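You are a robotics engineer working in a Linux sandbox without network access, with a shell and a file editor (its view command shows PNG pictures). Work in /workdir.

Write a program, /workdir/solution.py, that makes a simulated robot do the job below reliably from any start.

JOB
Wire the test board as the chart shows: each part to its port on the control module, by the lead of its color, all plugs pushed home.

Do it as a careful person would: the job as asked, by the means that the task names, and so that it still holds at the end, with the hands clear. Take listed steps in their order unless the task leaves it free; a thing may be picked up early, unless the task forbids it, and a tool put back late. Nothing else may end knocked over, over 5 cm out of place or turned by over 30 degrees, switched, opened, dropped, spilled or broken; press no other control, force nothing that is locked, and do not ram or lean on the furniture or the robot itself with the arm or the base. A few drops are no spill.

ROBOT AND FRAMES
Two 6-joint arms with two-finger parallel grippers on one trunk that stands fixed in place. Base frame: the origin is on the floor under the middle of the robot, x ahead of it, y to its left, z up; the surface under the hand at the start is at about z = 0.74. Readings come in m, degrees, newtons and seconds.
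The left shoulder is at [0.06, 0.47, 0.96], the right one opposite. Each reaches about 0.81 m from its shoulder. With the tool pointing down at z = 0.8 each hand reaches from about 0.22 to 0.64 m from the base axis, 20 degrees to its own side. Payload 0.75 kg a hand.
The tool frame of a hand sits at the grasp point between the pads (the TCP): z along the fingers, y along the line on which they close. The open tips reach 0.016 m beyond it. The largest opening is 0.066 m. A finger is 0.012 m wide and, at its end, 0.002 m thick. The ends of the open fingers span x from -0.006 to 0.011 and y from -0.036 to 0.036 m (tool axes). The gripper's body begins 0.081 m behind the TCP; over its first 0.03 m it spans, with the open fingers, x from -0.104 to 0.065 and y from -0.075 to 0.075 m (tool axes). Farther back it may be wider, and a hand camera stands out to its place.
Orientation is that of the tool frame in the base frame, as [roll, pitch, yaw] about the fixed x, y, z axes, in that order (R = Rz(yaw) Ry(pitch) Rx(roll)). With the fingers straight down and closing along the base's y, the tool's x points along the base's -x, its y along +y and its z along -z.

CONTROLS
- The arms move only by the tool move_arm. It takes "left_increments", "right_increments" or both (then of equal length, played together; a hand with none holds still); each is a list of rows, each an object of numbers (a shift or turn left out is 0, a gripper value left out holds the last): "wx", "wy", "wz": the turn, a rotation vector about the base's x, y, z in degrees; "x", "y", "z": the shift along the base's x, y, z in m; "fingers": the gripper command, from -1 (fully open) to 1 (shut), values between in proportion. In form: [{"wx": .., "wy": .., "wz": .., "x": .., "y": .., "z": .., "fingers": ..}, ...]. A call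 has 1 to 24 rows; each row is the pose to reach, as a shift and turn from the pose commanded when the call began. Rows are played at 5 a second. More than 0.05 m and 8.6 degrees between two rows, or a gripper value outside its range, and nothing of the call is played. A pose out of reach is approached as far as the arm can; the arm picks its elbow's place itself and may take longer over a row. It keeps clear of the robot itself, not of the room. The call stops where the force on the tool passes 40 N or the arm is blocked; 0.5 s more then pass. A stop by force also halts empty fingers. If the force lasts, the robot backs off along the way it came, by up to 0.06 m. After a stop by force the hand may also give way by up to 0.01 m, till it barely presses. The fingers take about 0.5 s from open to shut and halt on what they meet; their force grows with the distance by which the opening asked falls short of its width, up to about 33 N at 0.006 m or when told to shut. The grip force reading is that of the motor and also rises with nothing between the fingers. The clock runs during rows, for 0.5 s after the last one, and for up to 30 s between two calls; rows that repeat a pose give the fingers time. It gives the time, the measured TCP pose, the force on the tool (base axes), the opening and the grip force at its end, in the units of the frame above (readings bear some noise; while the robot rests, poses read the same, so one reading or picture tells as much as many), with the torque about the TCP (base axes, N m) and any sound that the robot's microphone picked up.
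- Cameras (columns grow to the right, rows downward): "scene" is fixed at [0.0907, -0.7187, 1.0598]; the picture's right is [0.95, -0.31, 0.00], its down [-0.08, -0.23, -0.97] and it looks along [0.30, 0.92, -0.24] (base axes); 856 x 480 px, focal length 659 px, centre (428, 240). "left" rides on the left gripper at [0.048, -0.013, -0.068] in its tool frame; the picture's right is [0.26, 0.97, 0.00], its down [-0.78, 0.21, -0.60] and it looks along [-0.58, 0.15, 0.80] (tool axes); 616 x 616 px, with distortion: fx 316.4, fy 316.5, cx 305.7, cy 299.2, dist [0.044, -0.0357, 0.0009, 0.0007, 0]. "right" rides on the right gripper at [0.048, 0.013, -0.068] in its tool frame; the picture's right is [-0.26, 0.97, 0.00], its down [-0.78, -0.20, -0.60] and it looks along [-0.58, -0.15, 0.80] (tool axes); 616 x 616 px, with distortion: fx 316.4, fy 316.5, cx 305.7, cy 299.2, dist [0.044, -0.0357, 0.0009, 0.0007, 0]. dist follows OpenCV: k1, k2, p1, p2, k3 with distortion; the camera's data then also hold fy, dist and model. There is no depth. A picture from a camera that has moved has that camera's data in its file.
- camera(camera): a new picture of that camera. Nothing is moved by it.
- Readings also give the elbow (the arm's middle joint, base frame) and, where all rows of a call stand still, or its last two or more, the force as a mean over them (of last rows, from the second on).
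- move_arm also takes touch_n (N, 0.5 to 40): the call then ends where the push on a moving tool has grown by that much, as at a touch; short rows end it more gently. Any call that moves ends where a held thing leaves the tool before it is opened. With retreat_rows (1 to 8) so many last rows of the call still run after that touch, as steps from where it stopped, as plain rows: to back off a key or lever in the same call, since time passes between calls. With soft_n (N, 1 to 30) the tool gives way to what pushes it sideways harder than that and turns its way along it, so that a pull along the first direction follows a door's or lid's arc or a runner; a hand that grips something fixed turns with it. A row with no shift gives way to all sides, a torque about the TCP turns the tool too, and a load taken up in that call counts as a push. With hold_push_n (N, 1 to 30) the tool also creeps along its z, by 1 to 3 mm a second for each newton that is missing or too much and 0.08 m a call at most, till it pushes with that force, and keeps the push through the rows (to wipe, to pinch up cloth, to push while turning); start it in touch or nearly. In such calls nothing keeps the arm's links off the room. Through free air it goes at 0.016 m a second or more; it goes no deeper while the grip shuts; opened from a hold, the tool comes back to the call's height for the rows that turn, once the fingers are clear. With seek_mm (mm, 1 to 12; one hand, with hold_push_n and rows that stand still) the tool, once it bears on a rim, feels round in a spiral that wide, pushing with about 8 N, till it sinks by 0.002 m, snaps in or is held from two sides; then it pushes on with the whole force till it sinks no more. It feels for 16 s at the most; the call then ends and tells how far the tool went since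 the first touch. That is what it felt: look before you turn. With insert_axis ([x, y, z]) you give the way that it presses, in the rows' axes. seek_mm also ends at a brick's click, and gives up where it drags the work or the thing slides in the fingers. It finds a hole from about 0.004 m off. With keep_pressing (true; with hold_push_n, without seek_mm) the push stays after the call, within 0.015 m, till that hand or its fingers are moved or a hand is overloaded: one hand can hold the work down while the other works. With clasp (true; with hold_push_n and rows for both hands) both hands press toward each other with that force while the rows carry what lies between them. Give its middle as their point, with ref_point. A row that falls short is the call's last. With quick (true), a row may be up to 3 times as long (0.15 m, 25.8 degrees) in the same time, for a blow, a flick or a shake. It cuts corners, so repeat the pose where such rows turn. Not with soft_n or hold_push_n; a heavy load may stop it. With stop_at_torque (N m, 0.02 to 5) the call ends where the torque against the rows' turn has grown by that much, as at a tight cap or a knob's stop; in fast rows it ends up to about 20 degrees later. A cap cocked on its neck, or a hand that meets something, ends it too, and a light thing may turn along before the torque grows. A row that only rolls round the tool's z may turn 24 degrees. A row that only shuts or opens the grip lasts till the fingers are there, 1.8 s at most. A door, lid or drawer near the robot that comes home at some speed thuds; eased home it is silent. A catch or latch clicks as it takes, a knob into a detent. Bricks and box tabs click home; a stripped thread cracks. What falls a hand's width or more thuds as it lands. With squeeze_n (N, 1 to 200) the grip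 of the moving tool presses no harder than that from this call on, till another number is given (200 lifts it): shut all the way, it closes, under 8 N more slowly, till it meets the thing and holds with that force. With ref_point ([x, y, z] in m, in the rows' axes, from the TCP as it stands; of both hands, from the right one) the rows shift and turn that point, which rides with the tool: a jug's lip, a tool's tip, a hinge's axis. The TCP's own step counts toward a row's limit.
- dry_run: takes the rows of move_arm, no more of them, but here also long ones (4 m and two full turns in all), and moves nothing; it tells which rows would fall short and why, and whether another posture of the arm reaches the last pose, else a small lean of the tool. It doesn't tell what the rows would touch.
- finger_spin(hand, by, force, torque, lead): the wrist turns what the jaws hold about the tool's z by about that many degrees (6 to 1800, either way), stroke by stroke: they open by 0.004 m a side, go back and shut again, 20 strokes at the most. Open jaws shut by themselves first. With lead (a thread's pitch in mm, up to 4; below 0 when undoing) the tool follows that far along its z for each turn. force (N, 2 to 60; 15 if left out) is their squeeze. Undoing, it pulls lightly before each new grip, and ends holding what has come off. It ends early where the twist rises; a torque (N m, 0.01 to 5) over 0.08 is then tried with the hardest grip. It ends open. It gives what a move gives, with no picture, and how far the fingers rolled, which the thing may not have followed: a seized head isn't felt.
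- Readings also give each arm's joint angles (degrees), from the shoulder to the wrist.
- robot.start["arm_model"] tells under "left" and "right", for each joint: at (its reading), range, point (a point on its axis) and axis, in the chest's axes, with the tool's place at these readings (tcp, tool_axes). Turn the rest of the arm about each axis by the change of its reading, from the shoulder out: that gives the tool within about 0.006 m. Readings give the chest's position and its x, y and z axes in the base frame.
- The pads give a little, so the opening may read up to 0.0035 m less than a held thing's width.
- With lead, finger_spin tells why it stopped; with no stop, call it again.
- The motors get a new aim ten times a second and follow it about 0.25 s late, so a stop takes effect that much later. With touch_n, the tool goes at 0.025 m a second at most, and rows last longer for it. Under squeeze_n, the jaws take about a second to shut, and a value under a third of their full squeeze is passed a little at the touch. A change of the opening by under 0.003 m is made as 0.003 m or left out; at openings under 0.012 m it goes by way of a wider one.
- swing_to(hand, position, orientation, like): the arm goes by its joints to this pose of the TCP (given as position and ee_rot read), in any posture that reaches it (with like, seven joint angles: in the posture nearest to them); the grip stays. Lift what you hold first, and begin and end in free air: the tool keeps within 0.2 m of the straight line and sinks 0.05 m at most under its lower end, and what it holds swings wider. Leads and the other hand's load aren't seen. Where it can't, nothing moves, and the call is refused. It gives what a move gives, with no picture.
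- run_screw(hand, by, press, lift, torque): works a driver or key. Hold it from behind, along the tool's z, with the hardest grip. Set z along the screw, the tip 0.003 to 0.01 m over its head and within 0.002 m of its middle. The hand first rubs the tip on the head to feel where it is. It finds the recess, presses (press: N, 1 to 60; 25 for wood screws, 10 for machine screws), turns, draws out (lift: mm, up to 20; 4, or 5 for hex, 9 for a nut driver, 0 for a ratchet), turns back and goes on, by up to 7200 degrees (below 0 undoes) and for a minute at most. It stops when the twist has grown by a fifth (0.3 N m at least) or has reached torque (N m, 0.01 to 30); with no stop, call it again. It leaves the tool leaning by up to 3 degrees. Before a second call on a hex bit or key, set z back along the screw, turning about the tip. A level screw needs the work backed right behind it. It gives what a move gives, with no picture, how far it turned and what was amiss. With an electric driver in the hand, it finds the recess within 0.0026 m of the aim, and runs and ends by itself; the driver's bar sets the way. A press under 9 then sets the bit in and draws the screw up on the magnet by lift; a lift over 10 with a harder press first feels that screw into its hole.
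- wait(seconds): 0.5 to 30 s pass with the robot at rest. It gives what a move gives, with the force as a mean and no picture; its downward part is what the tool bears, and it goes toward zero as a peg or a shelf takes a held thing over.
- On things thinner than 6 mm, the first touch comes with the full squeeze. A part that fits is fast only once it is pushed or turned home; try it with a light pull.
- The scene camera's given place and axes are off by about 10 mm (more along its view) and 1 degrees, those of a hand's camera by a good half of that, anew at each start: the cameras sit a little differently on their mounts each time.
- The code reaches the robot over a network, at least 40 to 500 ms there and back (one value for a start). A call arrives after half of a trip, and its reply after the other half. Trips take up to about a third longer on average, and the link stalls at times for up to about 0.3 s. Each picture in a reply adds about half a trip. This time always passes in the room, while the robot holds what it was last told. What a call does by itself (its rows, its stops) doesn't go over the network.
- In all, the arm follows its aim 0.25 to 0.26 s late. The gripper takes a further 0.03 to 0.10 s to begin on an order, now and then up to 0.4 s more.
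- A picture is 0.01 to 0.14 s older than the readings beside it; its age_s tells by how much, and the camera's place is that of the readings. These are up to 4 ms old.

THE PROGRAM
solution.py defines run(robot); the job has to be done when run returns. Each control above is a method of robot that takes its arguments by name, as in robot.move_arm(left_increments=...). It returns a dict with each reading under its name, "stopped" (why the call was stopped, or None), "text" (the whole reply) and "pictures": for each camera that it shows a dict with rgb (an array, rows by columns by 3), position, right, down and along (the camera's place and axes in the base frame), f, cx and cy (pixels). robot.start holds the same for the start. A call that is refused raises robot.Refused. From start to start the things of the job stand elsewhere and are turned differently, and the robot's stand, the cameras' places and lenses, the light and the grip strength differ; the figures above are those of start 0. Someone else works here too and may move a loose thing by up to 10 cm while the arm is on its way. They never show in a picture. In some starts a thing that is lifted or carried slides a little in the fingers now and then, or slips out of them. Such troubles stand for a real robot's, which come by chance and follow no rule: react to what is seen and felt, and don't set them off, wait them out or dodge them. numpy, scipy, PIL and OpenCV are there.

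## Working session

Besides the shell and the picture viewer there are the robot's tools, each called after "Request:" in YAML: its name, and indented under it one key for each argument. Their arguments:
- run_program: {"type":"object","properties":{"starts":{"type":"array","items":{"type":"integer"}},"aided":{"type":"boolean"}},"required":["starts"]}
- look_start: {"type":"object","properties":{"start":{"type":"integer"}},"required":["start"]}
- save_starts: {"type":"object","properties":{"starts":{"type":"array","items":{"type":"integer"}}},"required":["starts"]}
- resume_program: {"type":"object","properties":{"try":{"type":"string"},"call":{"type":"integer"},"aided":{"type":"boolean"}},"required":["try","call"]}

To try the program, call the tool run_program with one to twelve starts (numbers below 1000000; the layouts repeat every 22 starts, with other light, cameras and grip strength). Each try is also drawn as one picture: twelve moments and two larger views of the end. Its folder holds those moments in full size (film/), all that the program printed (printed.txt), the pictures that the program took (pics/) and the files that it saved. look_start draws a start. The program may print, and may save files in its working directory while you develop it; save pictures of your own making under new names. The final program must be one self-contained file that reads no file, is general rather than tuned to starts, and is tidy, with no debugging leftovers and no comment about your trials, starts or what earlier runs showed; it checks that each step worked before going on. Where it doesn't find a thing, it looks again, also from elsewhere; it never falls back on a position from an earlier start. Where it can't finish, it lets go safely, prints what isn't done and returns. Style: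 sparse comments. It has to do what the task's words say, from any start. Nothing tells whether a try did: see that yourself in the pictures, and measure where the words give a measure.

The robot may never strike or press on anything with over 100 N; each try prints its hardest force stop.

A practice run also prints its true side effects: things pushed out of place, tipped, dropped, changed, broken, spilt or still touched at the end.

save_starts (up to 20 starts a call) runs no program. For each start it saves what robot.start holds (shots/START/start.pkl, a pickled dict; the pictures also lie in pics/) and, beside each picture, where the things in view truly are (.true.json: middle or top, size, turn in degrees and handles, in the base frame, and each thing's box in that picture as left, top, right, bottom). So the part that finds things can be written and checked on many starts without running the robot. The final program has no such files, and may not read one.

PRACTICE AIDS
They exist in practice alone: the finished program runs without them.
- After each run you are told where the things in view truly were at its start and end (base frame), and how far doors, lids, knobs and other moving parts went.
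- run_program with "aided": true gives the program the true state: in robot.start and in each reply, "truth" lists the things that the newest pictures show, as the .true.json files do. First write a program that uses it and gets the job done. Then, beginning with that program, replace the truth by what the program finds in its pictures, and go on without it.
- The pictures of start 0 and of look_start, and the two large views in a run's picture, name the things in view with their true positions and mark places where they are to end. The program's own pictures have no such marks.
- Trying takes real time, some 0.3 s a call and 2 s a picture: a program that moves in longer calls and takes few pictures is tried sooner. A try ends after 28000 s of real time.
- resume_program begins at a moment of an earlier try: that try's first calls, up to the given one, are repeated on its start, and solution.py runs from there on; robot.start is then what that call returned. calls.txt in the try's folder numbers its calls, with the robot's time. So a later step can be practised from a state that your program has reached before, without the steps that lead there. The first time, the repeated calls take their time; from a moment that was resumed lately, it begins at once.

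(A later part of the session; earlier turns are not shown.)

View /workdir/tmp/v.png

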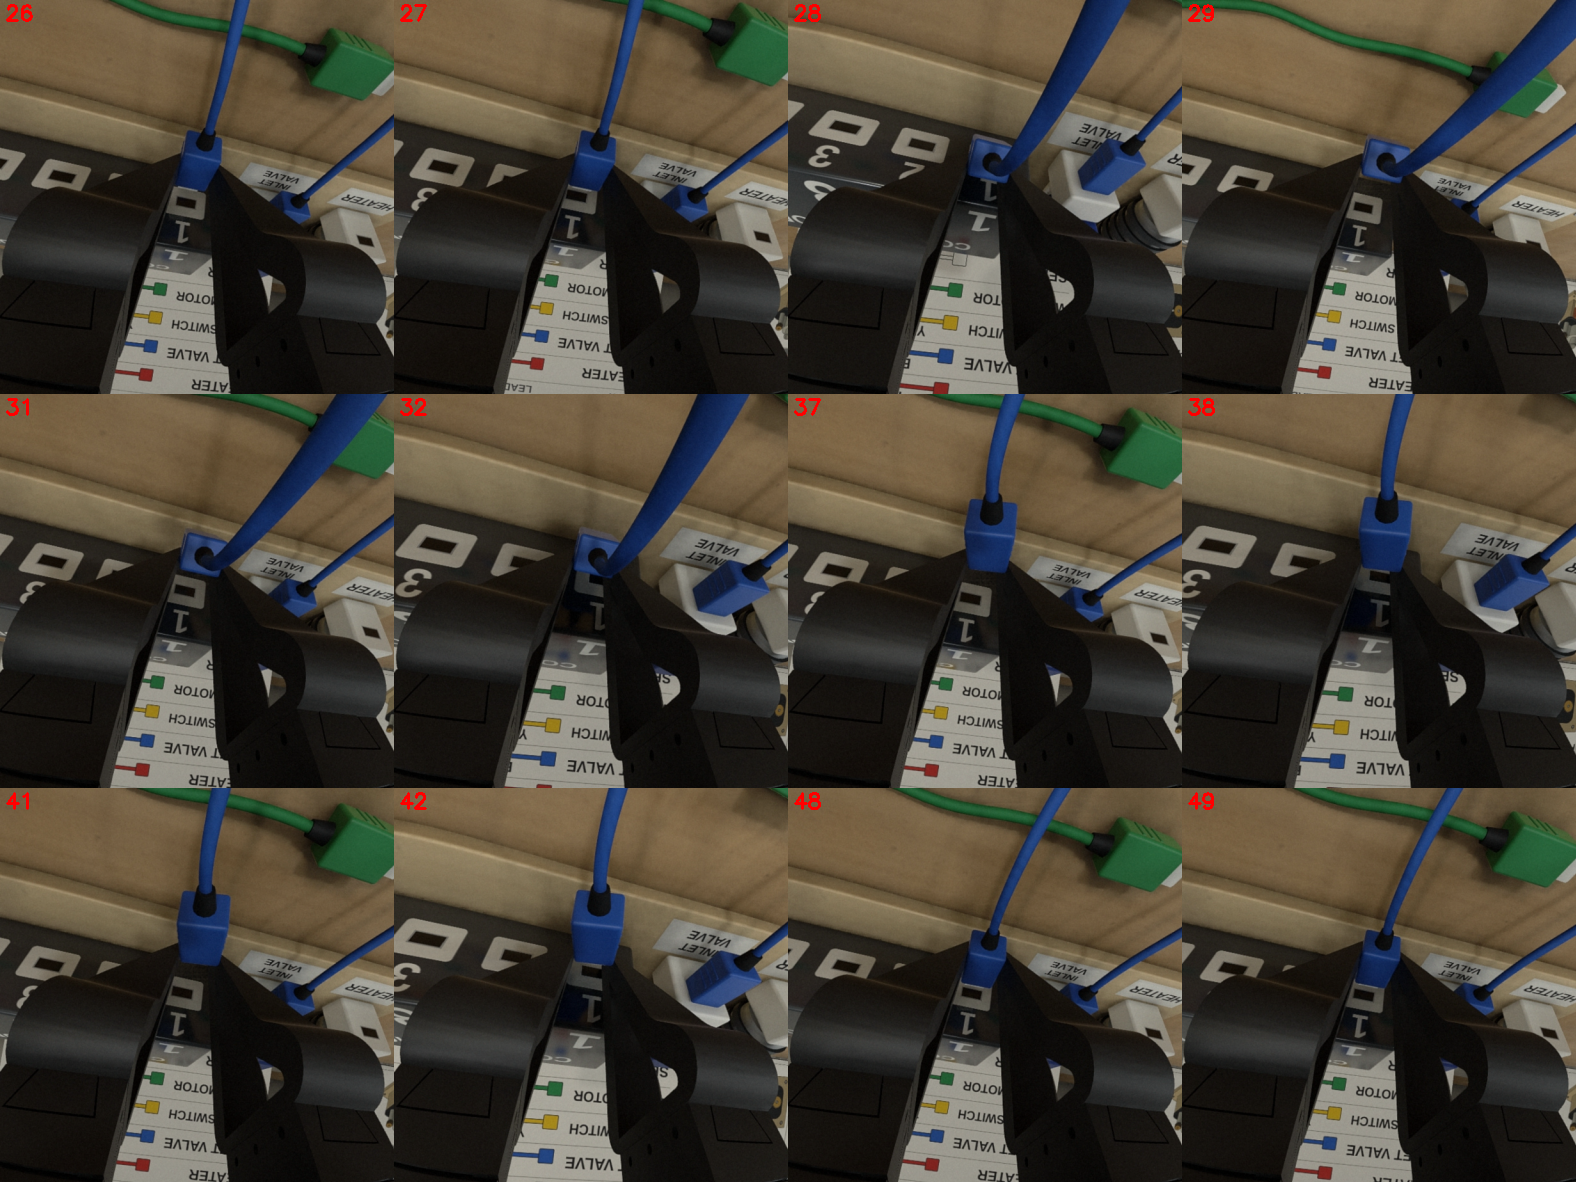

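```bash
cd /workdir; wc -l src/*.py tmp/hooks.py
```

```text
  117 src/a_geom.py
  176 src/b_edges.py
  167 src/c_models.py
  189 src/d_plugs.py
  121 src/e_arm.py
   71 src/f_room.py
   90 src/g_plan.py
  406 src/h_job.py
   37 tmp/hooks.py
 1374 total
```

```bash
cd /workdir; cat src/a_geom.py src/b_edges.py
```

```text
import copy
import itertools

import cv2
import numpy as np
from scipy.ndimage import gaussian_filter1d, map_coordinates
from scipy.optimize import least_squares
from scipy.spatial.transform import Rotation

MM = 0.001
DEG = np.pi / 180
TABLE = 0.74


# ---------------------------------------------------------------- poses

def pose(R=np.eye(3), p=(0, 0, 0)):
    T = np.eye(4)
    T[:3, :3], T[:3, 3] = R, p
    return T


def shift(x=0.0, y=0.0, z=0.0):
    return pose(p=(x, y, z))


def turn(axis, angle):
    i, j = {"x": (1, 2), "y": (2, 0), "z": (0, 1)}[axis]
    T = np.eye(4)
    T[i, i] = T[j, j] = np.cos(angle)
    T[j, i], T[i, j] = np.sin(angle), -np.sin(angle)
    return T


def twist(v):
    return pose(Rotation.from_rotvec(v[:3]).as_matrix(), v[3:])


def untwist(T):
    return np.r_[Rotation.from_matrix(T[:3, :3]).as_rotvec(), T[:3, 3]]


def inv(T):
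    return pose(T[:3, :3].T, -T[:3, :3].T @ T[:3, 3])


def apply(T, X):
    return np.asarray(X, float) @ T[:3, :3].T + T[:3, 3]


def gap(A, B):
    """Turn and shift from pose B to pose A, in the axes that both are given in."""
    return np.r_[Rotation.from_matrix(A[:3, :3] @ B[:3, :3].T).as_rotvec(), A[:3, 3] - B[:3, 3]]


def moved(T, v):
    return pose(Rotation.from_rotvec(v[:3]).as_matrix() @ T[:3, :3], T[:3, 3] + v[3:])


def heading(T):
    return np.arctan2(T[1, 0], T[0, 0])


def wrap(a):
    return (a + np.pi) % (2 * np.pi) - np.pi


def norm(v):
    return float(np.linalg.norm(v))


def flat(x, y, z, yaw):
    return shift(x, y, z) @ turn("z", yaw)


def tilted(tilt):
    """The tool pointing down and leaning forward, its camera behind it."""
    return turn("y", np.pi - tilt)


def stance(x, y, z, yaw, tilt):
    return flat(x, y, z, yaw * DEG) @ tilted(tilt * DEG)


def about(point, T):
    return pose(p=point) @ T @ pose(p=-np.asarray(point))


# ---------------------------------------------------------------- arm kinematics

SHOULDER = {"left": np.array([0.06, 0.47, 0.96]), "right": np.array([0.06, -0.47, 0.96])}
UPPER, FORE, HAND = 0.3059, 0.3, 0.2


def forward(side, q):
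    return (pose(p=SHOULDER[side]) @ turn("z", q[0]) @ turn("y", q[1]) @ shift(z=UPPER)
            @ turn("y", q[2] - np.pi / 2) @ shift(FORE) @ turn("x", q[3]) @ turn("y", q[4])
            @ turn("x", q[5]) @ shift(HAND) @ turn("y", np.pi / 2))


def inverse(side, T):
    d = T[:3, 3] - HAND * T[:3, 2] - SHOULDER[side]
    reach = np.clip(norm(d), 0.05, UPPER + FORE - 1e-5)
    lean = np.arctan2(np.hypot(d[0], d[1]), d[2]) - np.arccos(
        (UPPER ** 2 + reach ** 2 - FORE ** 2) / (2 * UPPER * reach))
    bend = np.arccos((reach ** 2 - UPPER ** 2 - FORE ** 2) / (2 * UPPER * FORE))
    yaw = np.arctan2(d[1], d[0])
    M = inv(turn("z", yaw) @ turn("y", lean + bend - np.pi / 2)) @ T @ turn("y", -np.pi / 2)
    roll, pitch = np.arctan2(M[1, 0], -M[2, 0]), np.arccos(np.clip(M[0, 0], -1, 1))
    N = inv(turn("x", roll) @ turn("y", pitch)) @ M
    return np.array([yaw, lean, bend, roll, pitch, np.arctan2(N[2, 1], N[1, 1])])


def jacobian(side, q):
    T = forward(side, q)
    return np.array([gap(forward(side, q + 1e-5 * e), T) / 1e-5 for e in np.eye(6)]).T


# ---------------------------------------------------------------- pictures and edge fitting

class View:
    """One picture. T is the camera's pose in the room, as well as it is known."""

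    def __init__(self, picture, gains=(1, 1, 1)):
        self.rgb = picture["rgb"].astype(np.float32) * np.float32(gains)
        self.size = np.array(self.rgb.shape[1::-1])
        self.focal = np.array([picture["f"], picture.get("fy", picture["f"])])
        self.centre = np.array([picture["cx"], picture["cy"]])
        self.dist = np.array(picture.get("dist", np.zeros(5)), float)
        axes = np.array([picture["right"], picture["down"], picture["along"]]).T
        self.T = pose(Rotation.from_matrix(axes).as_matrix(), picture["position"])
        self.blocked = np.zeros(self.rgb.shape[:2], np.uint8)

    def pixels(self, X):
        """Pixels of points given in the camera's frame."""
        n = np.clip(X[..., :2] / np.maximum(X[..., 2:], 1e-3), -1.25, 1.25)
        x, y = n[..., 0], n[..., 1]
        k1, k2, p1, p2 = self.dist[:4]
        r = x * x + y * y
        gain = 1 + k1 * r + k2 * r * r
        n = np.stack([x * gain + 2 * p1 * x * y + p2 * (r + 2 * x * x),
                      y * gain + p1 * (r + 2 * y * y) + 2 * p2 * x * y], -1)
        return n * self.focal + self.centre

    def rays(self, pixels):
        K = np.array([[self.focal[0], 0, self.centre[0]], [0, self.focal[1], self.centre[1]], [0, 0, 1]])
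        n = cv2.undistortPoints(np.array(pixels, float).reshape(-1, 1, 2), K, self.dist).reshape(-1, 2)
        return np.c_[n, np.ones(len(n))]

    def on_level(self, pixels, z):
        d = self.rays(pixels) @ self.T[:3, :3].T
        return self.T[:3, 3] + d * ((z - self.T[2, 3]) / np.minimum(d[:, 2:], -1e-3))

    def sees(self, pixels, margin=4):
        inside = np.all((pixels > margin) & (pixels < self.size - 1 - margin), -1)
        return inside & (nearest(self.blocked, pixels) == 0)

    def hull(self, X, grow=0):
        """Mask of the convex body with these corners (camera frame)."""
        mask = np.zeros(self.rgb.shape[:2], np.uint8)
        outline = cv2.convexHull(np.round(self.pixels(X)).astype(np.int32))
        cv2.fillConvexPoly(mask, outline, 1)
        if grow:
            cv2.polylines(mask, [outline], True, 1, 2 * grow)
        return mask


def disc(radius):
    return cv2.getStructuringElement(cv2.MORPH_ELLIPSE, (2 * radius + 1, 2 * radius + 1))


def nearest(image, pixels):
    u = np.clip(np.round(pixels[..., 0]).astype(int), 0, image.shape[1] - 1)
    v = np.clip(np.round(pixels[..., 1]).astype(int), 0, image.shape[0] - 1)
    return image[v, u]


def sample(images, layer, pixels):
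    layer = np.broadcast_to(layer[:, None], pixels.shape[:2])
    return map_coordinates(images, [layer, pixels[..., 1], pixels[..., 0]], order=1, mode="nearest")


def edge(a, b, bright, trim=1.0, step=1.5, swell=0.0, weight=1.0, group=0, layer=0):
    """Points on an edge from a to b (mm), as rows: place, direction, way to the bright side, and the rest.

    `swell` is the radius of a rounded edge, `layer` the image in which it shows.
    """
    a, b = np.array(a, float), np.array(b, float)
    along = (b - a) / norm(b - a)
    length = norm(b - a) - 2 * trim
    return [np.r_[(a + along * (trim + s)) * MM, along, bright, swell * MM, weight, group, layer]
            for s in np.linspace(0, length, max(2, int(length / step) + 1))]


def project_edges(view, edges, T):
    """Pixels and unit normals (toward the bright side) of model edges, and which are in view."""
    X = apply(T, edges[:, :3])
    u = view.pixels(X)
    along = view.pixels(X + 1e-4 * edges[:, 3:6] @ T[:3, :3].T) - u
    n = along[:, ::-1] * [-1, 1] / (np.linalg.norm(along, axis=1, keepdims=True) + 1e-12)
    bright = view.pixels(X + 1e-4 * edges[:, 6:9] @ T[:3, :3].T) - u
    n *= np.where((bright * n).sum(1) < 0, -1, 1)[:, None]
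    u = u - n * (edges[:, 9] * view.focal[0] / np.linalg.norm(X, axis=1)
                 * (1 + ((X[:, :2] * n).sum(1) / X[:, 2]) ** 2) ** 0.5
                 * np.linalg.norm(X, axis=1) / X[:, 2])[:, None]
    return u, n, (X[:, 2] > 0.02) & view.sees(u)


def find_edges(images, layer, u, n, radius, contrast):
    """Offset of the steepest rise along each normal, and whether it is a clear one."""
    s = np.arange(-radius - 2.5, radius + 2.51, 0.5)
    line = u[:, None] + n[:, None] * s[:, None]
    side = (n[:, ::-1] * [-1, 1])[:, None]
    profile = sum(sample(images, layer, line + k * side) for k in (-1, 0, 1)) / 3
    rise = 2 * gaussian_filter1d(profile, 1.6, axis=1, order=1, mode="nearest")[:, 4:-4]
    s, rows = s[4:-4], np.arange(len(u))
    peak = np.zeros(rise.shape, bool)
    peak[:, 1:-1] = (rise[:, 1:-1] >= rise[:, :-2]) & (rise[:, 1:-1] >= rise[:, 2:])
    j = np.clip((rise * peak * np.exp(-0.7 * (s / radius) ** 2)).argmax(1), 1, len(s) - 2)
    a, b, c = rise[rows, j - 1], rise[rows, j], rise[rows, j + 1]
    offset = s[j] + 0.25 * np.clip((a - c) / np.minimum(a - 2 * b + c, -1e-9), -2, 2)
    return offset, peak[rows, j] & (b > contrast)


def slopes(view, images, blur=1.5):
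    return np.array([np.dstack(np.gradient(cv2.GaussianBlur(image, (0, 0), blur))[::-1])
                     for image in images]) * (view.blocked == 0)[..., None]


def edge_score(slope, edges, u, n, cap):
    """How well the edges, at each of several sets of pixels u, lie on rises of the picture."""
    x = np.clip(np.round(u[..., 0]).astype(int), 0, slope.shape[2] - 1)
    y = np.clip(np.round(u[..., 1]).astype(int), 0, slope.shape[1] - 1)
    return np.clip((slope[edges[:, 12].astype(int), y, x] * n).sum(-1), -cap, cap) @ edges[:, 10]


def slide_edges(view, slope, edges, T, radius, cap):
    """The pose, turned about the camera, at which the model's edges lie best on the picture's."""
    u, n, seen = project_edges(view, edges, T)
    if seen.sum() < 5:
        return T
    steps = np.arange(-radius, radius + 1, 1 if radius < 12 else 2)
    shifts = np.array(list(itertools.product(steps, steps)), float)
    score = edge_score(slope, edges[seen], u[seen] + shifts[:, None], n[seen], cap)
    best = shifts[(score * (1 - 0.15 * (shifts ** 2).sum(1) / radius ** 2)).argmax()]
    middle = u[seen].mean(0)
    a, b = (r / norm(r) for r in view.rays([middle, middle + best]))
    return twist(np.r_[np.cross(a, b), 0, 0, 0]) @ T


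class Fit:
    """Pose T of an edge model in the camera's frame, fitted to a picture.

    The prior pose holds to within `spread` (turns about `pivot` and shifts, in the model's axes).
    """

    def __init__(self, view, images, model, prior, spread, radii, contrast, start=None, pivot=(0, 0, 0)):
        self.T = prior if start is None else start
        self.share, self.count, self.info = 0.0, 0, np.zeros((6, 6))
        self.edges, self.good = np.zeros((0, 13)), np.zeros(0, bool)
        to_pivot = self.to_pivot = pose(p=pivot)
        stiffness = np.diag(1 / np.asarray(spread, float) ** 2)
        for radius in radii:
            edges = model(self.T)
            u, n, seen = project_edges(view, edges, self.T)
            if seen.sum() < 6:
                self.share, self.count = 0.0, 0
                return
            edges, u, n = edges[seen], u[seen], n[seen]
            offset, clear = find_edges(images, edges[:, 12], u, n, radius, contrast)
            frame = self.T @ to_pivot
            X = edges[:, :3] - pivot
            base = view.pixels(apply(frame, X))
            J = np.array([((view.pixels(apply(frame @ twist(1e-6 * e), X)) - base) * n).sum(1)
                          for e in np.eye(6)]).T / 1e-6
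            away = untwist(inv(prior @ to_pivot) @ frame)
            step = np.zeros(6)
            scale = max(0.5, radius / 4)
            for k in (3, 2, 1.5, 1, 1, 1):
                error = offset - J @ step
                weight = clear * edges[:, 10] / (1 + (error / (k * scale)) ** 2) ** 2 / (2 * scale) ** 2
                self.info = J.T @ (J * weight[:, None])
                step = np.linalg.solve(self.info + stiffness, J.T @ (weight * offset) - stiffness @ away)
            self.T = frame @ twist(step) @ inv(to_pivot)
            self.edges, self.good = edges, clear & (np.abs(offset - J @ step) < 1.0)
            self.count = int(self.good.sum())
            self.share = float(np.average(self.good, weights=edges[:, 10]))

    def share_of(self, group):
        """How many of a group's points were found, and how many are in view."""
        mine = self.edges[:, 11] == group
        return int(self.good[mine].sum()), int(mine.sum())
```

```bash
cd /workdir; cat src/c_models.py src/e_arm.py
```

```text
# ---------------------------------------------------------------- the fingers

def finger_edges(opening):
    g, rows = opening / MM / 2, []
    for s in (1, -1):
        rows += edge([-0.3, s * (g + 0.15), 16], [-10.75, s * (g + 2.9), -14], [0, -s, 0], 3)
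        rows += edge([-0.3, s * (g + 0.15), 16], [9.5, s * (g + 0.15), 16], [0, -s, 1], 1.4, 0.8)
        rows += edge([9.5, s * (g + 1.8), 16], [14.7, s * (g + 12.1), -9], [1, 0, 1], 3)
    return np.array(rows)


def finger_bodies(opening):
    g = opening / MM / 2
    return [np.array([[-0.3, s * g, 16], [9.5, s * g, 16], [9.5, s * (g + 2), 16], [-22, s * (g + 5.5), -46],
                      [22, s * (g + 4), -42], [-22, s * (g + 30), -46], [21.5, s * (g + 26), -42]]) * MM
            for s in (1, -1)]


def find_mount(view, nominal, opening):
    """Where the tool truly is in the camera's frame, from the outline of the fingers."""
    image = 60 * np.log(view.rgb.mean(2) + 15)[None]
    edges = finger_edges(opening)
    n = project_edges(view, edges, nominal)[1]
    across, along = np.arange(-11, 11.1) * MM, np.arange(-24, 24.1, 2) * MM
    shifts = np.array(list(itertools.product(across, across, along)))
    u = view.pixels(apply(nominal, edges[:, :3])[None] + shifts[:, None])
    score = edge_score(slopes(view, image, 2), edges, u, n, 6)
    start = pose(p=shifts[score.argmax()]) @ nominal
    return Fit(view, image, lambda T: edges, nominal, [0.4 * DEG] * 3 + [6 * MM] * 3, (6, 3, 2), 3,
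               start, inv(nominal)[:3, 3])


# ---------------------------------------------------------------- the board
# Its frame: origin in the mouth of port 3, x into the sockets, y to the left. Sizes in mm.

SOCKETS = {"heater": 225, "inlet valve": 145, "port 1": 80, "port 2": 40, "port 3": 0, "port 4": -40,
           "port 5": -80, "door switch": -145, "wash motor": -210, "sensor": -275}
SOCKET_HEIGHT = 38 * MM
PLATE_TOP, PLATE_FRONT, PLATE_ENDS = -26.4, -32.5, (-308, 258)
POST, MODULE = 15.1, 104.3
BOARD_BODIES = np.array([[[0, -MODULE, PLATE_TOP], [70, MODULE, 31]]]
                        + [[[0, y - POST, PLATE_TOP], [27, y + POST, 14]]
                           for y in SOCKETS.values() if abs(y) > MODULE]) * MM
FRAMES, LABELS, OUTLINES, PLATE = 10, 11, 12, 13


def board_edges():
    rows = []

    def rectangle(y, w, h, way, trim, step, group):
        for s in (1, -1):
            rows.extend(edge([0, y - w, s * h], [0, y + w, s * h], [0, 0, s * way], trim, step, group=group))
            rows.extend(edge([0, y + s * w, -h], [0, y + s * w, h], [0, s * way, 0], trim, step, group=group))

    for i, y in enumerate(SOCKETS.values()):
        rectangle(y, 6.7, 3.6, 1, 1.2, 1.2, i)
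        if abs(y) < MODULE:
            rectangle(y, 13.78, 11.08, -1, 3, 2, FRAMES)
            continue
        rows += edge([0, y - POST, PLATE_TOP], [0, y + POST, PLATE_TOP], [0, 0, 1], 3, 3, 0, 0.5, OUTLINES)
        for s, x in ((1, -25.9), (-1, -2.7)):
            rows += edge([0.5, y + s * POST, PLATE_TOP], [0.5, y + s * POST, 14], [0, -s, 0], 3, 3, 0, 0.5, OUTLINES)
            rows += edge([-2.7, y + s * 28, PLATE_TOP], [-25.9, y + s * 28, PLATE_TOP], [0, -s, 0], 2, 3, group=LABELS)
            rows += edge([x, y - 28, PLATE_TOP], [x, y + 28, PLATE_TOP], [s, 0, 0], 3, 4, group=LABELS)
    rows += edge([0, -MODULE, PLATE_TOP], [0, MODULE, PLATE_TOP], [0, 0, -1], 4, 4, 0, 0.5, OUTLINES)
    rows += edge([PLATE_FRONT, PLATE_ENDS[0], -37.5], [PLATE_FRONT, PLATE_ENDS[1], -37.5], [0, 0, 1], 8, 4, 0, 0.3, PLATE)
    return np.array(rows)


BOARD_EDGES = board_edges()


def behind(eye, X, boxes, slack=0.8 * MM):
    """Which points are hidden from the eye by one of the boxes."""
    hidden = np.zeros(len(X), bool)
    d = eye - X + 1e-12
    for low, high in boxes:
        a, b = (low + slack - X) / d, (high - slack - X) / d
        enter, leave = np.minimum(a, b).max(1), np.maximum(a, b).min(1)
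        hidden |= (leave > np.maximum(enter, 0)) & (enter < 1)
    return hidden


def board_model(taken=()):
    boxes = list(BOARD_BODIES)
    boxes += [np.array([[-34, SOCKETS[s] - 11, -10], [1, SOCKETS[s] + 11, 10]]) * MM for s in taken]

    def model(T):
        eye, E = inv(T)[:3, 3], BOARD_EDGES
        to_eye = eye - E[:, :3]
        distance = np.linalg.norm(to_eye, axis=1)
        upright = (E[:, 11] == OUTLINES) & (np.abs(E[:, 5]) > 0.5)
        keep = ~(upright & ((to_eye * E[:, 6:9]).sum(1) < 0.003))
        keep &= distance < max(0.22, 1.6 * distance.min())
        return E[keep & ~behind(eye, E[:, :3], boxes)]
    return model


def board_image(view):
    return 60 * np.log(view.rgb[..., 1:].mean(2) + 60)[None]


def find_slots(view):
    """Pixels of dark, solid spots of a slot's size with white all round."""
    grey = cv2.GaussianBlur(view.rgb.max(2), (0, 0), 0.8)
    ground = cv2.morphologyEx(grey, cv2.MORPH_CLOSE, disc(14))
    count, labels, stats, centres = cv2.connectedComponentsWithStats(
        ((grey < 0.5 * ground) & (view.blocked == 0)).astype(np.uint8))
    corners = np.array([[0, -6.4, -3], [0, 6.4, -3], [0, 6.4, 3], [0, -6.4, 3]]) * MM
    spots = []
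    for i in range(1, count):
        x, y, w, h, area = stats[i]
        if area < 15 or min(x, y) < 5:
            continue
        place = view.on_level([centres[i]], TABLE + SOCKET_HEIGHT)[0]
        expected = cv2.contourArea(np.float32(view.pixels(apply(inv(view.T), place + corners))))
        if norm(place - view.T[:3, 3]) > 0.45 or not 0.35 * expected < area < 2.2 * expected:
            continue
        window = np.s_[y - 5:y + h + 5, x - 5:x + w + 5]
        spot = (labels[window] == i).astype(np.uint8)
        ring = view.rgb[window][cv2.dilate(spot, disc(4)) > cv2.dilate(spot, disc(2))]
        solid = area > 0.95 * cv2.contourArea(cv2.convexHull(cv2.findNonZero(spot)))
        if solid and np.percentile(ring[:, 2], 15) > 0.4 * nearest(ground, centres[i]):
            spots.append(centres[i])
    return np.array(spots).reshape(-1, 2)


def match_slots(view, spots, T, pairs, pivot, spread):
    """Extend two pairs of slot and spot along the row. Gives the pairs and the pose that they imply."""
    X = np.array([[0, y * MM, 0] for y in SOCKETS.values()]) - pivot
    frame = T @ pose(p=pivot)
    u = view.pixels(apply(frame, X))
    J = np.stack([view.pixels(apply(frame @ twist(1e-6 * e), X)) - u for e in np.eye(6)], -1) / 1e-6
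    for tolerance in (9, 9, 7, 5, 4):
        k, i = np.array(pairs).T
        A = J[k].reshape(-1, 6)
        v = np.linalg.solve(A.T @ A + np.diag(spread ** -2.0), A.T @ (spots[i] - u[k]).ravel())
        miss = np.linalg.norm((u + J @ v)[:, None] - spots, axis=2)
        pairs = tuple((k, miss[k].argmin()) for k in np.flatnonzero(miss.min(1) < tolerance)) or pairs
    return pairs, frame @ twist(v) @ pose(p=-pivot)


def search_board(view, tcp):
    """The board's fit in a picture, without knowing where it stands; None if it isn't seen."""
    spots = find_slots(view)
    if len(spots) < 4:
        return None
    level = TABLE + SOCKET_HEIGHT
    places = view.on_level(spots, level) @ [1, 1j, 0]
    slots = 1j * np.array(list(SOCKETS.values())) * MM
    spread = np.array([4 * DEG, 4 * DEG, 10 * DEG, 0.05, 0.05, 0.012])
    guesses = {}
    for (i, j), k in itertools.product(itertools.permutations(range(len(spots)), 2), range(len(slots) - 1)):
        scale = (places[i] - places[j]) / (slots[k] - slots[k + 1])
        if 0.7 < abs(scale) < 1.4 and abs(np.angle(scale)) < 35 * DEG:
            origin = places[i] - scale / abs(scale) * slots[k]
            prior = inv(view.T) @ flat(origin.real, origin.imag, level, np.angle(scale))
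            pivot = apply(inv(prior), tcp)
            pairs, start = match_slots(view, spots, prior, ((k, i), (k + 1, j)), pivot, spread)
            guesses[pairs] = prior, start, pivot
    image, fits = board_image(view), []
    for pairs in sorted(guesses, key=len, reverse=True)[:5]:
        prior, start, pivot = guesses[pairs]
        if len(pairs) >= 4 and any(abs(slots[k]) > MODULE * MM for k, _ in pairs):
            fits.append(Fit(view, image, board_model(), prior, spread, (6, 4, 3, 2, 2), 1.0, start, pivot))
    return max((f for f in fits if f.share > 0.6 and f.count > 200), key=lambda f: f.count * f.share, default=None)

# ---------------------------------------------------------------- one arm

DEAD_BAND = np.array([0.1, 0.82, 0.42, 0.2, 0.2, 0.2]) * DEG
DROOP = np.array([0, 2.3, 1.5, 3, 3, 0]) * DEG
LOWEST = np.array([-170, -95, 8, -130, 10, -172]) * DEG
HIGHEST = np.array([170, 70, 160, 130, 122, 172]) * DEG
FULL_OPENING = 0.066
ROW_KEYS = ("wx", "wy", "wz", "x", "y", "z")


def steps_between(A, B, shift_step, turn_step):
    g = gap(B, A)
    n = int(max(norm(g[3:]) / shift_step, norm(g[:3]) / turn_step)) + 1
    return [moved(A, g * (i + 1) / n) for i in range(n)]


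class Arm:
    """Moves are given as true poses; `offsets` tells how far the joints are from their readings."""

    def __init__(self, robot, side):
        self.robot, self.side = robot, side
        self.offsets, self.slack = np.zeros(6), np.zeros(6)
        self.take(robot.start)
        view = View(robot.start["pictures"][side])
        self.nominal = inv(view.T) @ forward(side, self.read)
        self.mount, self.gains = self.nominal, np.ones(3)

    def take(self, reply):
        R = Rotation.from_euler("xyz", reply[self.side + "_ee_rot"], degrees=True).as_matrix()
        self.read = inverse(self.side, pose(R, reply[self.side + "_position"]))
        self.opening = reply[self.side + "_opening"]
        self.reply = reply

    @property
    def joints(self):
        return self.read + self.offsets

    @property
    def tool(self):
        return forward(self.side, self.joints)

    def margin(self, q):
        """Degrees that are left to the nearest end of a joint's useful range."""
        read = q - self.offsets
        return float(np.minimum(read - LOWEST, HIGHEST - read).min() / DEG)

    def aim(self, read, slack):
        return forward(self.side, read + DEAD_BAND * slack + DROOP * jacobian(self.side, read)[5])

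    def play(self, rows, opening=None, **options):
        rows = [dict(zip(ROW_KEYS, map(float, np.r_[row[:3] / DEG, row[3:]]))) for row in rows]
        if opening is not None:
            rows[0]["fingers"] = float(np.clip(1 - 2 * opening / FULL_OPENING, -1, 1))
        self.take(self.robot.move_arm(**{self.side + "_increments": rows}, **options))
        return self.reply["stopped"]

    def follow(self, path, opening=None, rest=1, **options):
        """Go through these joint angles, each joint led by its dead band. Tells why it stopped, if it did."""
        start = self.aim(self.read, self.slack)
        aims, slacks, before = [start], [self.slack], self.joints
        for q in path:
            slack = np.where(np.abs(q - before) > 0.03 * DEG, np.sign(q - before), slacks[-1])
            more = steps_between(aims[-1], self.aim(q - self.offsets, slack), 0.048, 8.3 * DEG)
            aims, slacks, before = aims + more, slacks + [slack] * len(more), q
        aims, slacks = aims + aims[-1:] * rest, slacks + slacks[-1:] * rest
        for first in range(0, len(aims) - 1, 24):
            rows = [gap(T, aims[first]) for T in aims[first + 1:first + 25]]
            self.slack = slacks[first + len(rows)]
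            stopped = self.play(rows, opening, **options)
            if stopped:
                return stopped
        return None

    def line(self, A, B, step=0.03):
        return [inverse(self.side, T) for T in steps_between(A, B, step, 6 * DEG)]

    def sweep(self, a, b, step=0.04):
        """Evenly spaced joint angles from a to b."""
        fine = [a + (b - a) * s for s in np.linspace(0, 1, 13)]
        gaps = [gap(forward(self.side, q), forward(self.side, p)) for p, q in zip(fine, fine[1:])]
        n = int(12 * max(max(norm(g[3:]) / step, norm(g[:3]) / (7.5 * DEG)) for g in gaps)) + 1
        return [a + (b - a) * (i + 1) / n for i in range(n)]

    def slide(self, target, step=0.03, **options):
        return self.follow(self.line(self.tool, target, step), **options)

    def travel(self, target, height, opening=None, step=0.035):
        """Rise to a height, cross over and come down on the target."""
        start, end = (shift(z=max(0, height - T[2, 3])) @ T for T in (self.tool, target))
        crossing = self.line(start, end, step)
        jumps = np.abs(np.diff([inverse(self.side, start)] + crossing, axis=0))
        if jumps.max() > 25 * DEG or min(map(self.margin, crossing)) < min(0, self.margin(crossing[-1])):
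            crossing = []
            for q in self.sweep(inverse(self.side, start), inverse(self.side, end), step):
                T = forward(self.side, q)
                crossing.append(inverse(self.side, shift(z=height - T[2, 3]) @ T) if T[2, 3] < height - MM else q)
        rise = self.line(self.tool, start, step) if start[2, 3] > self.tool[2, 3] + MM else []
        descent = self.line(end, target, 0.6 * step) if end[2, 3] > target[2, 3] + MM else []
        return self.follow(rise + crossing + descent, opening)

    def grip(self, opening):
        return self.play([np.zeros(6)] * 4, opening)

    def press(self, axis, rows, **options):
        """Push along an axis, then ease off. Tells whether something snapped in."""
        stopped = self.play(rows, hold_push_n=30, insert_axis=[float(a) for a in axis], **options)
        snapped = "snap" in self.reply["text"]
        if not stopped:
            # Only a stop brings the commanded pose back to the hand.
            self.play([np.r_[0, 0, 0, axis * d] for d in (0.01, 0.02, 0.03)], touch_n=2)
        self.slack = np.zeros(6)
        return snapped or "snap" in self.reply["text"]

    def look(self):
        view = View(self.robot.camera(camera=self.side)["pictures"][self.side], self.gains)
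        self.read = inverse(self.side, view.T @ self.nominal)
        view.T = self.tool @ inv(self.mount)
        for body in finger_bodies(self.opening):
            view.blocked |= view.hull(apply(self.mount, body), 4)
        return view
```

```bash
cd /workdir; cat src/d_plugs.py
```

```text
# ---------------------------------------------------------------- plugs
# A plug's frame: origin in the middle of its front face, x along its nose, z up. Sizes in mm.

BODY = np.array([[-28.0, -9, -8], [0, 9, 8]])
NOSE = np.array([[0.0, -6.3, -3.15], [10, 6.3, 3.15]])
BOOT_END, BOOT_RADII, ROUNDING = -36.0, (4.1, 3.0), 1.2
MIDDLE = np.array([-14, 0, 0]) * MM
COLOURED, DARK, WHITE = 0, 1, 2
CONTRASTS = {"red": (0.54, -1, 0.46), "green": (-0.65, 1, -0.3), "blue": (-0.5, 0, 0.8),
             "yellow": (0, 0.68, -0.8), "white": (-0.4, 0, 0.9)}


def outline(eye, box, rounding, layer):
    """The edges of a rounded box that are its outline from the eye."""
    box = box + [[rounding], [-rounding]]
    facing = np.array([eye < box[0], eye > box[1]])
    rows = []
    for axis, s, t in itertools.product(range(3), (0, 1), (0, 1)):
        j, k = (axis + 1) % 3, (axis + 2) % 3
        if facing[s, j] != facing[t, k]:
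            ends = box.copy()
            ends[:, j], ends[:, k] = box[s, j], box[t, k]
            rows += edge(*ends, box.mean(0) - ends.mean(0), 0.8, 1.2, rounding, 1, layer, layer)
    return rows


def plug_edges(T):
    eye = inv(T)[:3, 3] / MM
    rows = outline(eye, BODY, ROUNDING, COLOURED) + outline(eye, NOSE, 0.8, WHITE)
    toward = np.arctan2(eye[2], eye[1])
    spokes = [np.array([0, np.cos(toward + a), np.sin(toward + a)]) for a in np.arange(-90, 91, 22.5) * DEG]
    for s in (spokes[0], spokes[-1]):
        rows += edge([BODY[0, 0], 0, 0] + BOOT_RADII[0] * s, [BOOT_END, 0, 0] + BOOT_RADII[1] * s, -s,
                     0.8, 1.0, 0, 1, DARK, DARK)
    if eye[0] < BODY[0, 0]:
        rows += [np.r_[([BODY[0, 0], 0, 0] + BOOT_RADII[0] * s) * MM, np.cross(s, [1, 0, 0]), -s, 0, 1, DARK, DARK]
                 for s in spokes[1:-1]]
    E = np.array(rows)
    hidden = behind(eye * MM, E[:, :3], [BODY * MM]) & (E[:, 12] != COLOURED)
    tail = np.array([[BOOT_END - 12, -4.5, -4.5], [BODY[0, 0], 4.5, 4.5]])
    hidden |= behind(eye * MM, E[:, :3], [tail * MM, NOSE * MM]) & (E[:, 12] == COLOURED)
    return E[~hidden]


def colourfulness(rgb, colour):
    """About 1 on plastic of that colour; 0 or less on wood, black and the other colours."""
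    r, g, b = np.moveaxis(np.log(np.maximum(rgb, 0) + 12), -1, 0)
    red, blue = r - g, b - g
    if colour == "red":
        return (red + 0.7 * blue) / 0.9
    if colour == "green":
        return (-red - 0.35 * blue - 0.6 * np.maximum(blue, 0) - 0.5 * np.maximum(-blue - 0.7, 0)) / 0.7
    if colour == "blue":
        return (blue - 0.5 * red) / 0.75
    if colour == "yellow":
        return (-blue - 0.25 - 1.2 * np.maximum(np.abs(red - 0.18) - 0.1, 0)) / 0.9
    return 0.8 * (b - 4.8) + 2 * (0.3 - np.hypot(red, blue))


def plug_images(view, colour):
    return np.array([view.rgb @ np.float32(CONTRASTS[colour]), -0.5 * view.rgb.max(2), 0.5 * view.rgb.min(2)])


def corners(box):
    return np.array(list(itertools.product(*np.array(box).T)))


def plug_fit(view, images, prior, spread, radii, start=None):
    return Fit(view, images, plug_edges, prior, spread, radii, 1.2, start, MIDDLE)


def is_plug(fit):
    """Whether the body's outline was found, and a boot or a nose with it."""
    found, seen = np.array([fit.share_of(layer) for layer in (COLOURED, DARK, WHITE)]).T
    return bool(seen[0] > 45 and found[0] > 0.6 * seen[0] and found[1:].sum() > max(6, 0.45 * seen[1:].sum()))


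def merit(fit):
    return fit.count * (fit.share - 0.3)


def lying(place, yaw, roll=0.0):
    return flat(*place, yaw) @ turn("x", roll) @ pose(p=-MIDDLE)


def plug_at(view, images, slope, place, headings, radius, roll=0.0, give=1.0):
    """Fit of a plug that lies with its middle near a place, with one of these headings."""
    best, to_camera = [], inv(view.T)
    scale = view.focal[0] / apply(to_camera, place)[2]
    steps = np.linspace(-radius, radius, 2 * min(10, int(radius * scale / 1.5) + 1) + 1) * scale
    shifts = np.array(list(itertools.product(steps, steps)))
    middle = view.pixels(apply(to_camera, place))
    for yaw in headings:
        T = to_camera @ lying(place, yaw, roll)
        edges = plug_edges(T)
        u, n, _ = project_edges(view, edges, T)
        score = edge_score(slope, edges, u + shifts[:, None], n, 4)
        best.append((score.max(), yaw, shifts[score.argmax()]))
    _, yaw, offset = max(best, key=lambda b: b[0])
    prior = to_camera @ lying(view.on_level([middle + offset], place[2])[0], yaw, roll)
    reach = float(np.clip(2 * MM * scale, 2.5, 8))
    spread = np.array([2 * give * DEG, 2 * give * DEG, 10 * DEG, 5 * MM, 5 * MM, min(5, 2.5 * give) * MM])
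    spread = spread[[0, 2, 1, 3, 5, 4]] if abs(roll) > 45 * DEG else spread
    return plug_fit(view, images, prior, spread, (reach, 0.7 * reach, max(2, 0.5 * reach), 2))


def plug_near(view, images, slope, place, table, headings, radius):
    """The best fit near a place: flat on the table, on its side, or propped up on something."""
    pixel = view.pixels(apply(inv(view.T), place))
    fits = []
    for height, roll, give in ((8, 0, 1), (9, 90, 1), (14, 0, 4), (14, 90, 4), (22, 0, 5), (14, 40, 6), (14, -40, 6)):
        fits.append(plug_at(view, images, slope, view.on_level([pixel], table + height * MM)[0],
                            headings, radius, roll * DEG, give))
        if fits[-1].share > 0.82 and is_plug(fits[-1]):
            break
    return max(fits, key=lambda fit: merit(fit) * (1 + 0.15 * (fit in fits[:2])))


def held_plug(view, colour, prior):
    """Fit of the plug between the fingers, where it can only slide and pitch; None if it isn't seen."""
    view = copy.copy(view)
    view.blocked = np.zeros_like(view.blocked)
    images, edges = plug_images(view, colour), plug_edges(prior)
    n = project_edges(view, edges, prior)[1]
    steps = np.arange(-10, 10.1) * MM
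    changes = [shift(x, 0, z) @ about(MIDDLE, turn("y", pitch * DEG))
               for x in steps for z in steps for pitch in range(-24, 25, 6)]
    u = view.pixels(np.array([apply(prior @ T, edges[:, :3]) for T in changes]))
    cost = np.array([norm(apply(T, MIDDLE) - MIDDLE) / 0.08 + abs(T[0, 2]) / 3 for T in changes])
    score = edge_score(slopes(view, images, 2), edges, u, n, 4) * (1 - cost)
    fit = plug_fit(view, images, prior @ changes[score.argmax()],
                   [0.5 * DEG, 4 * DEG, 0.5 * DEG, 3 * MM, 0.3 * MM, 3 * MM], (5, 4, 3, 2, 2))
    return fit if fit.share > 0.45 and fit.count > 40 else None


def seated_plug(view, colour, socket):
    """Fit of a plug that sticks in a socket (camera frame); None if there is none."""
    def model(T):
        edges = plug_edges(T)
        return edges[edges[:, 12] != WHITE]

    images = plug_images(view, colour)
    fits = [Fit(view, images, model, socket @ shift(-out * MM),
                [1 * DEG, 2 * DEG, 1.5 * DEG, 3 * MM, 0.5 * MM, 0.5 * MM], (4, 3, 2, 2), 1.2)
            for out in (0, 3, 6)]
    fit = max(fits, key=merit)
    return fit if fit.share > 0.5 and fit.count > 30 else None


class Map:
    """The bench from above, a pixel to the millimetre."""

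    LOW, SIZE = np.array([0.10, -0.45]), (560, 1120)

    @classmethod
    def of(cls, view, image, z):
        X = np.dstack([*(np.indices(cls.SIZE) * MM + cls.LOW[:, None, None]), np.full(cls.SIZE, z)])
        X = apply(inv(view.T), X[::4, ::4])
        u = np.where(X[..., 2:] > 0.02, view.pixels(X), -999).astype(np.float32)
        u = cv2.warpAffine(u, np.float32([[4, 0, 0], [0, 4, 0]]), cls.SIZE[::-1], borderMode=cv2.BORDER_REPLICATE)
        return cv2.remap(image, u, None, cv2.INTER_LINEAR)

    @classmethod
    def place(cls, cell):
        return cls.LOW + np.asarray(cell) * MM

    @classmethod
    def cell(cls, place):
        return np.clip(np.round((np.asarray(place)[..., :2] - cls.LOW) / MM).astype(int), 0, np.array(cls.SIZE) - 1)


def coloured(view, colour):
    return (cv2.GaussianBlur(colourfulness(view.rgb, colour), (0, 0), 0.8) > 0.42) & (view.blocked == 0)


def find_plugs(view, colour, table, mask):
    """Fits of the plugs that lie on the table, given the pixels of their colour."""
    plan = Map.of(view, mask.astype(np.uint8) * 255, table + 0.011) > 127
    cores = cv2.erode(plan.astype(np.uint8), disc(5))
    count, _, stats, centres = cv2.connectedComponentsWithStats(cores)
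    blobs = [i for i in range(1, count) if 12 < stats[i, cv2.CC_STAT_AREA] < 1500]
    if not blobs:
        return []
    images = plug_images(view, colour)
    slope = slopes(view, images)
    fits = [plug_near(view, images, slope, np.r_[Map.place(centres[i][::-1]), table + 0.011], table,
                      np.arange(0, 360, 12) * DEG, 0.009) for i in blobs[:8]]
    return [fit for fit in fits if is_plug(fit)]
```

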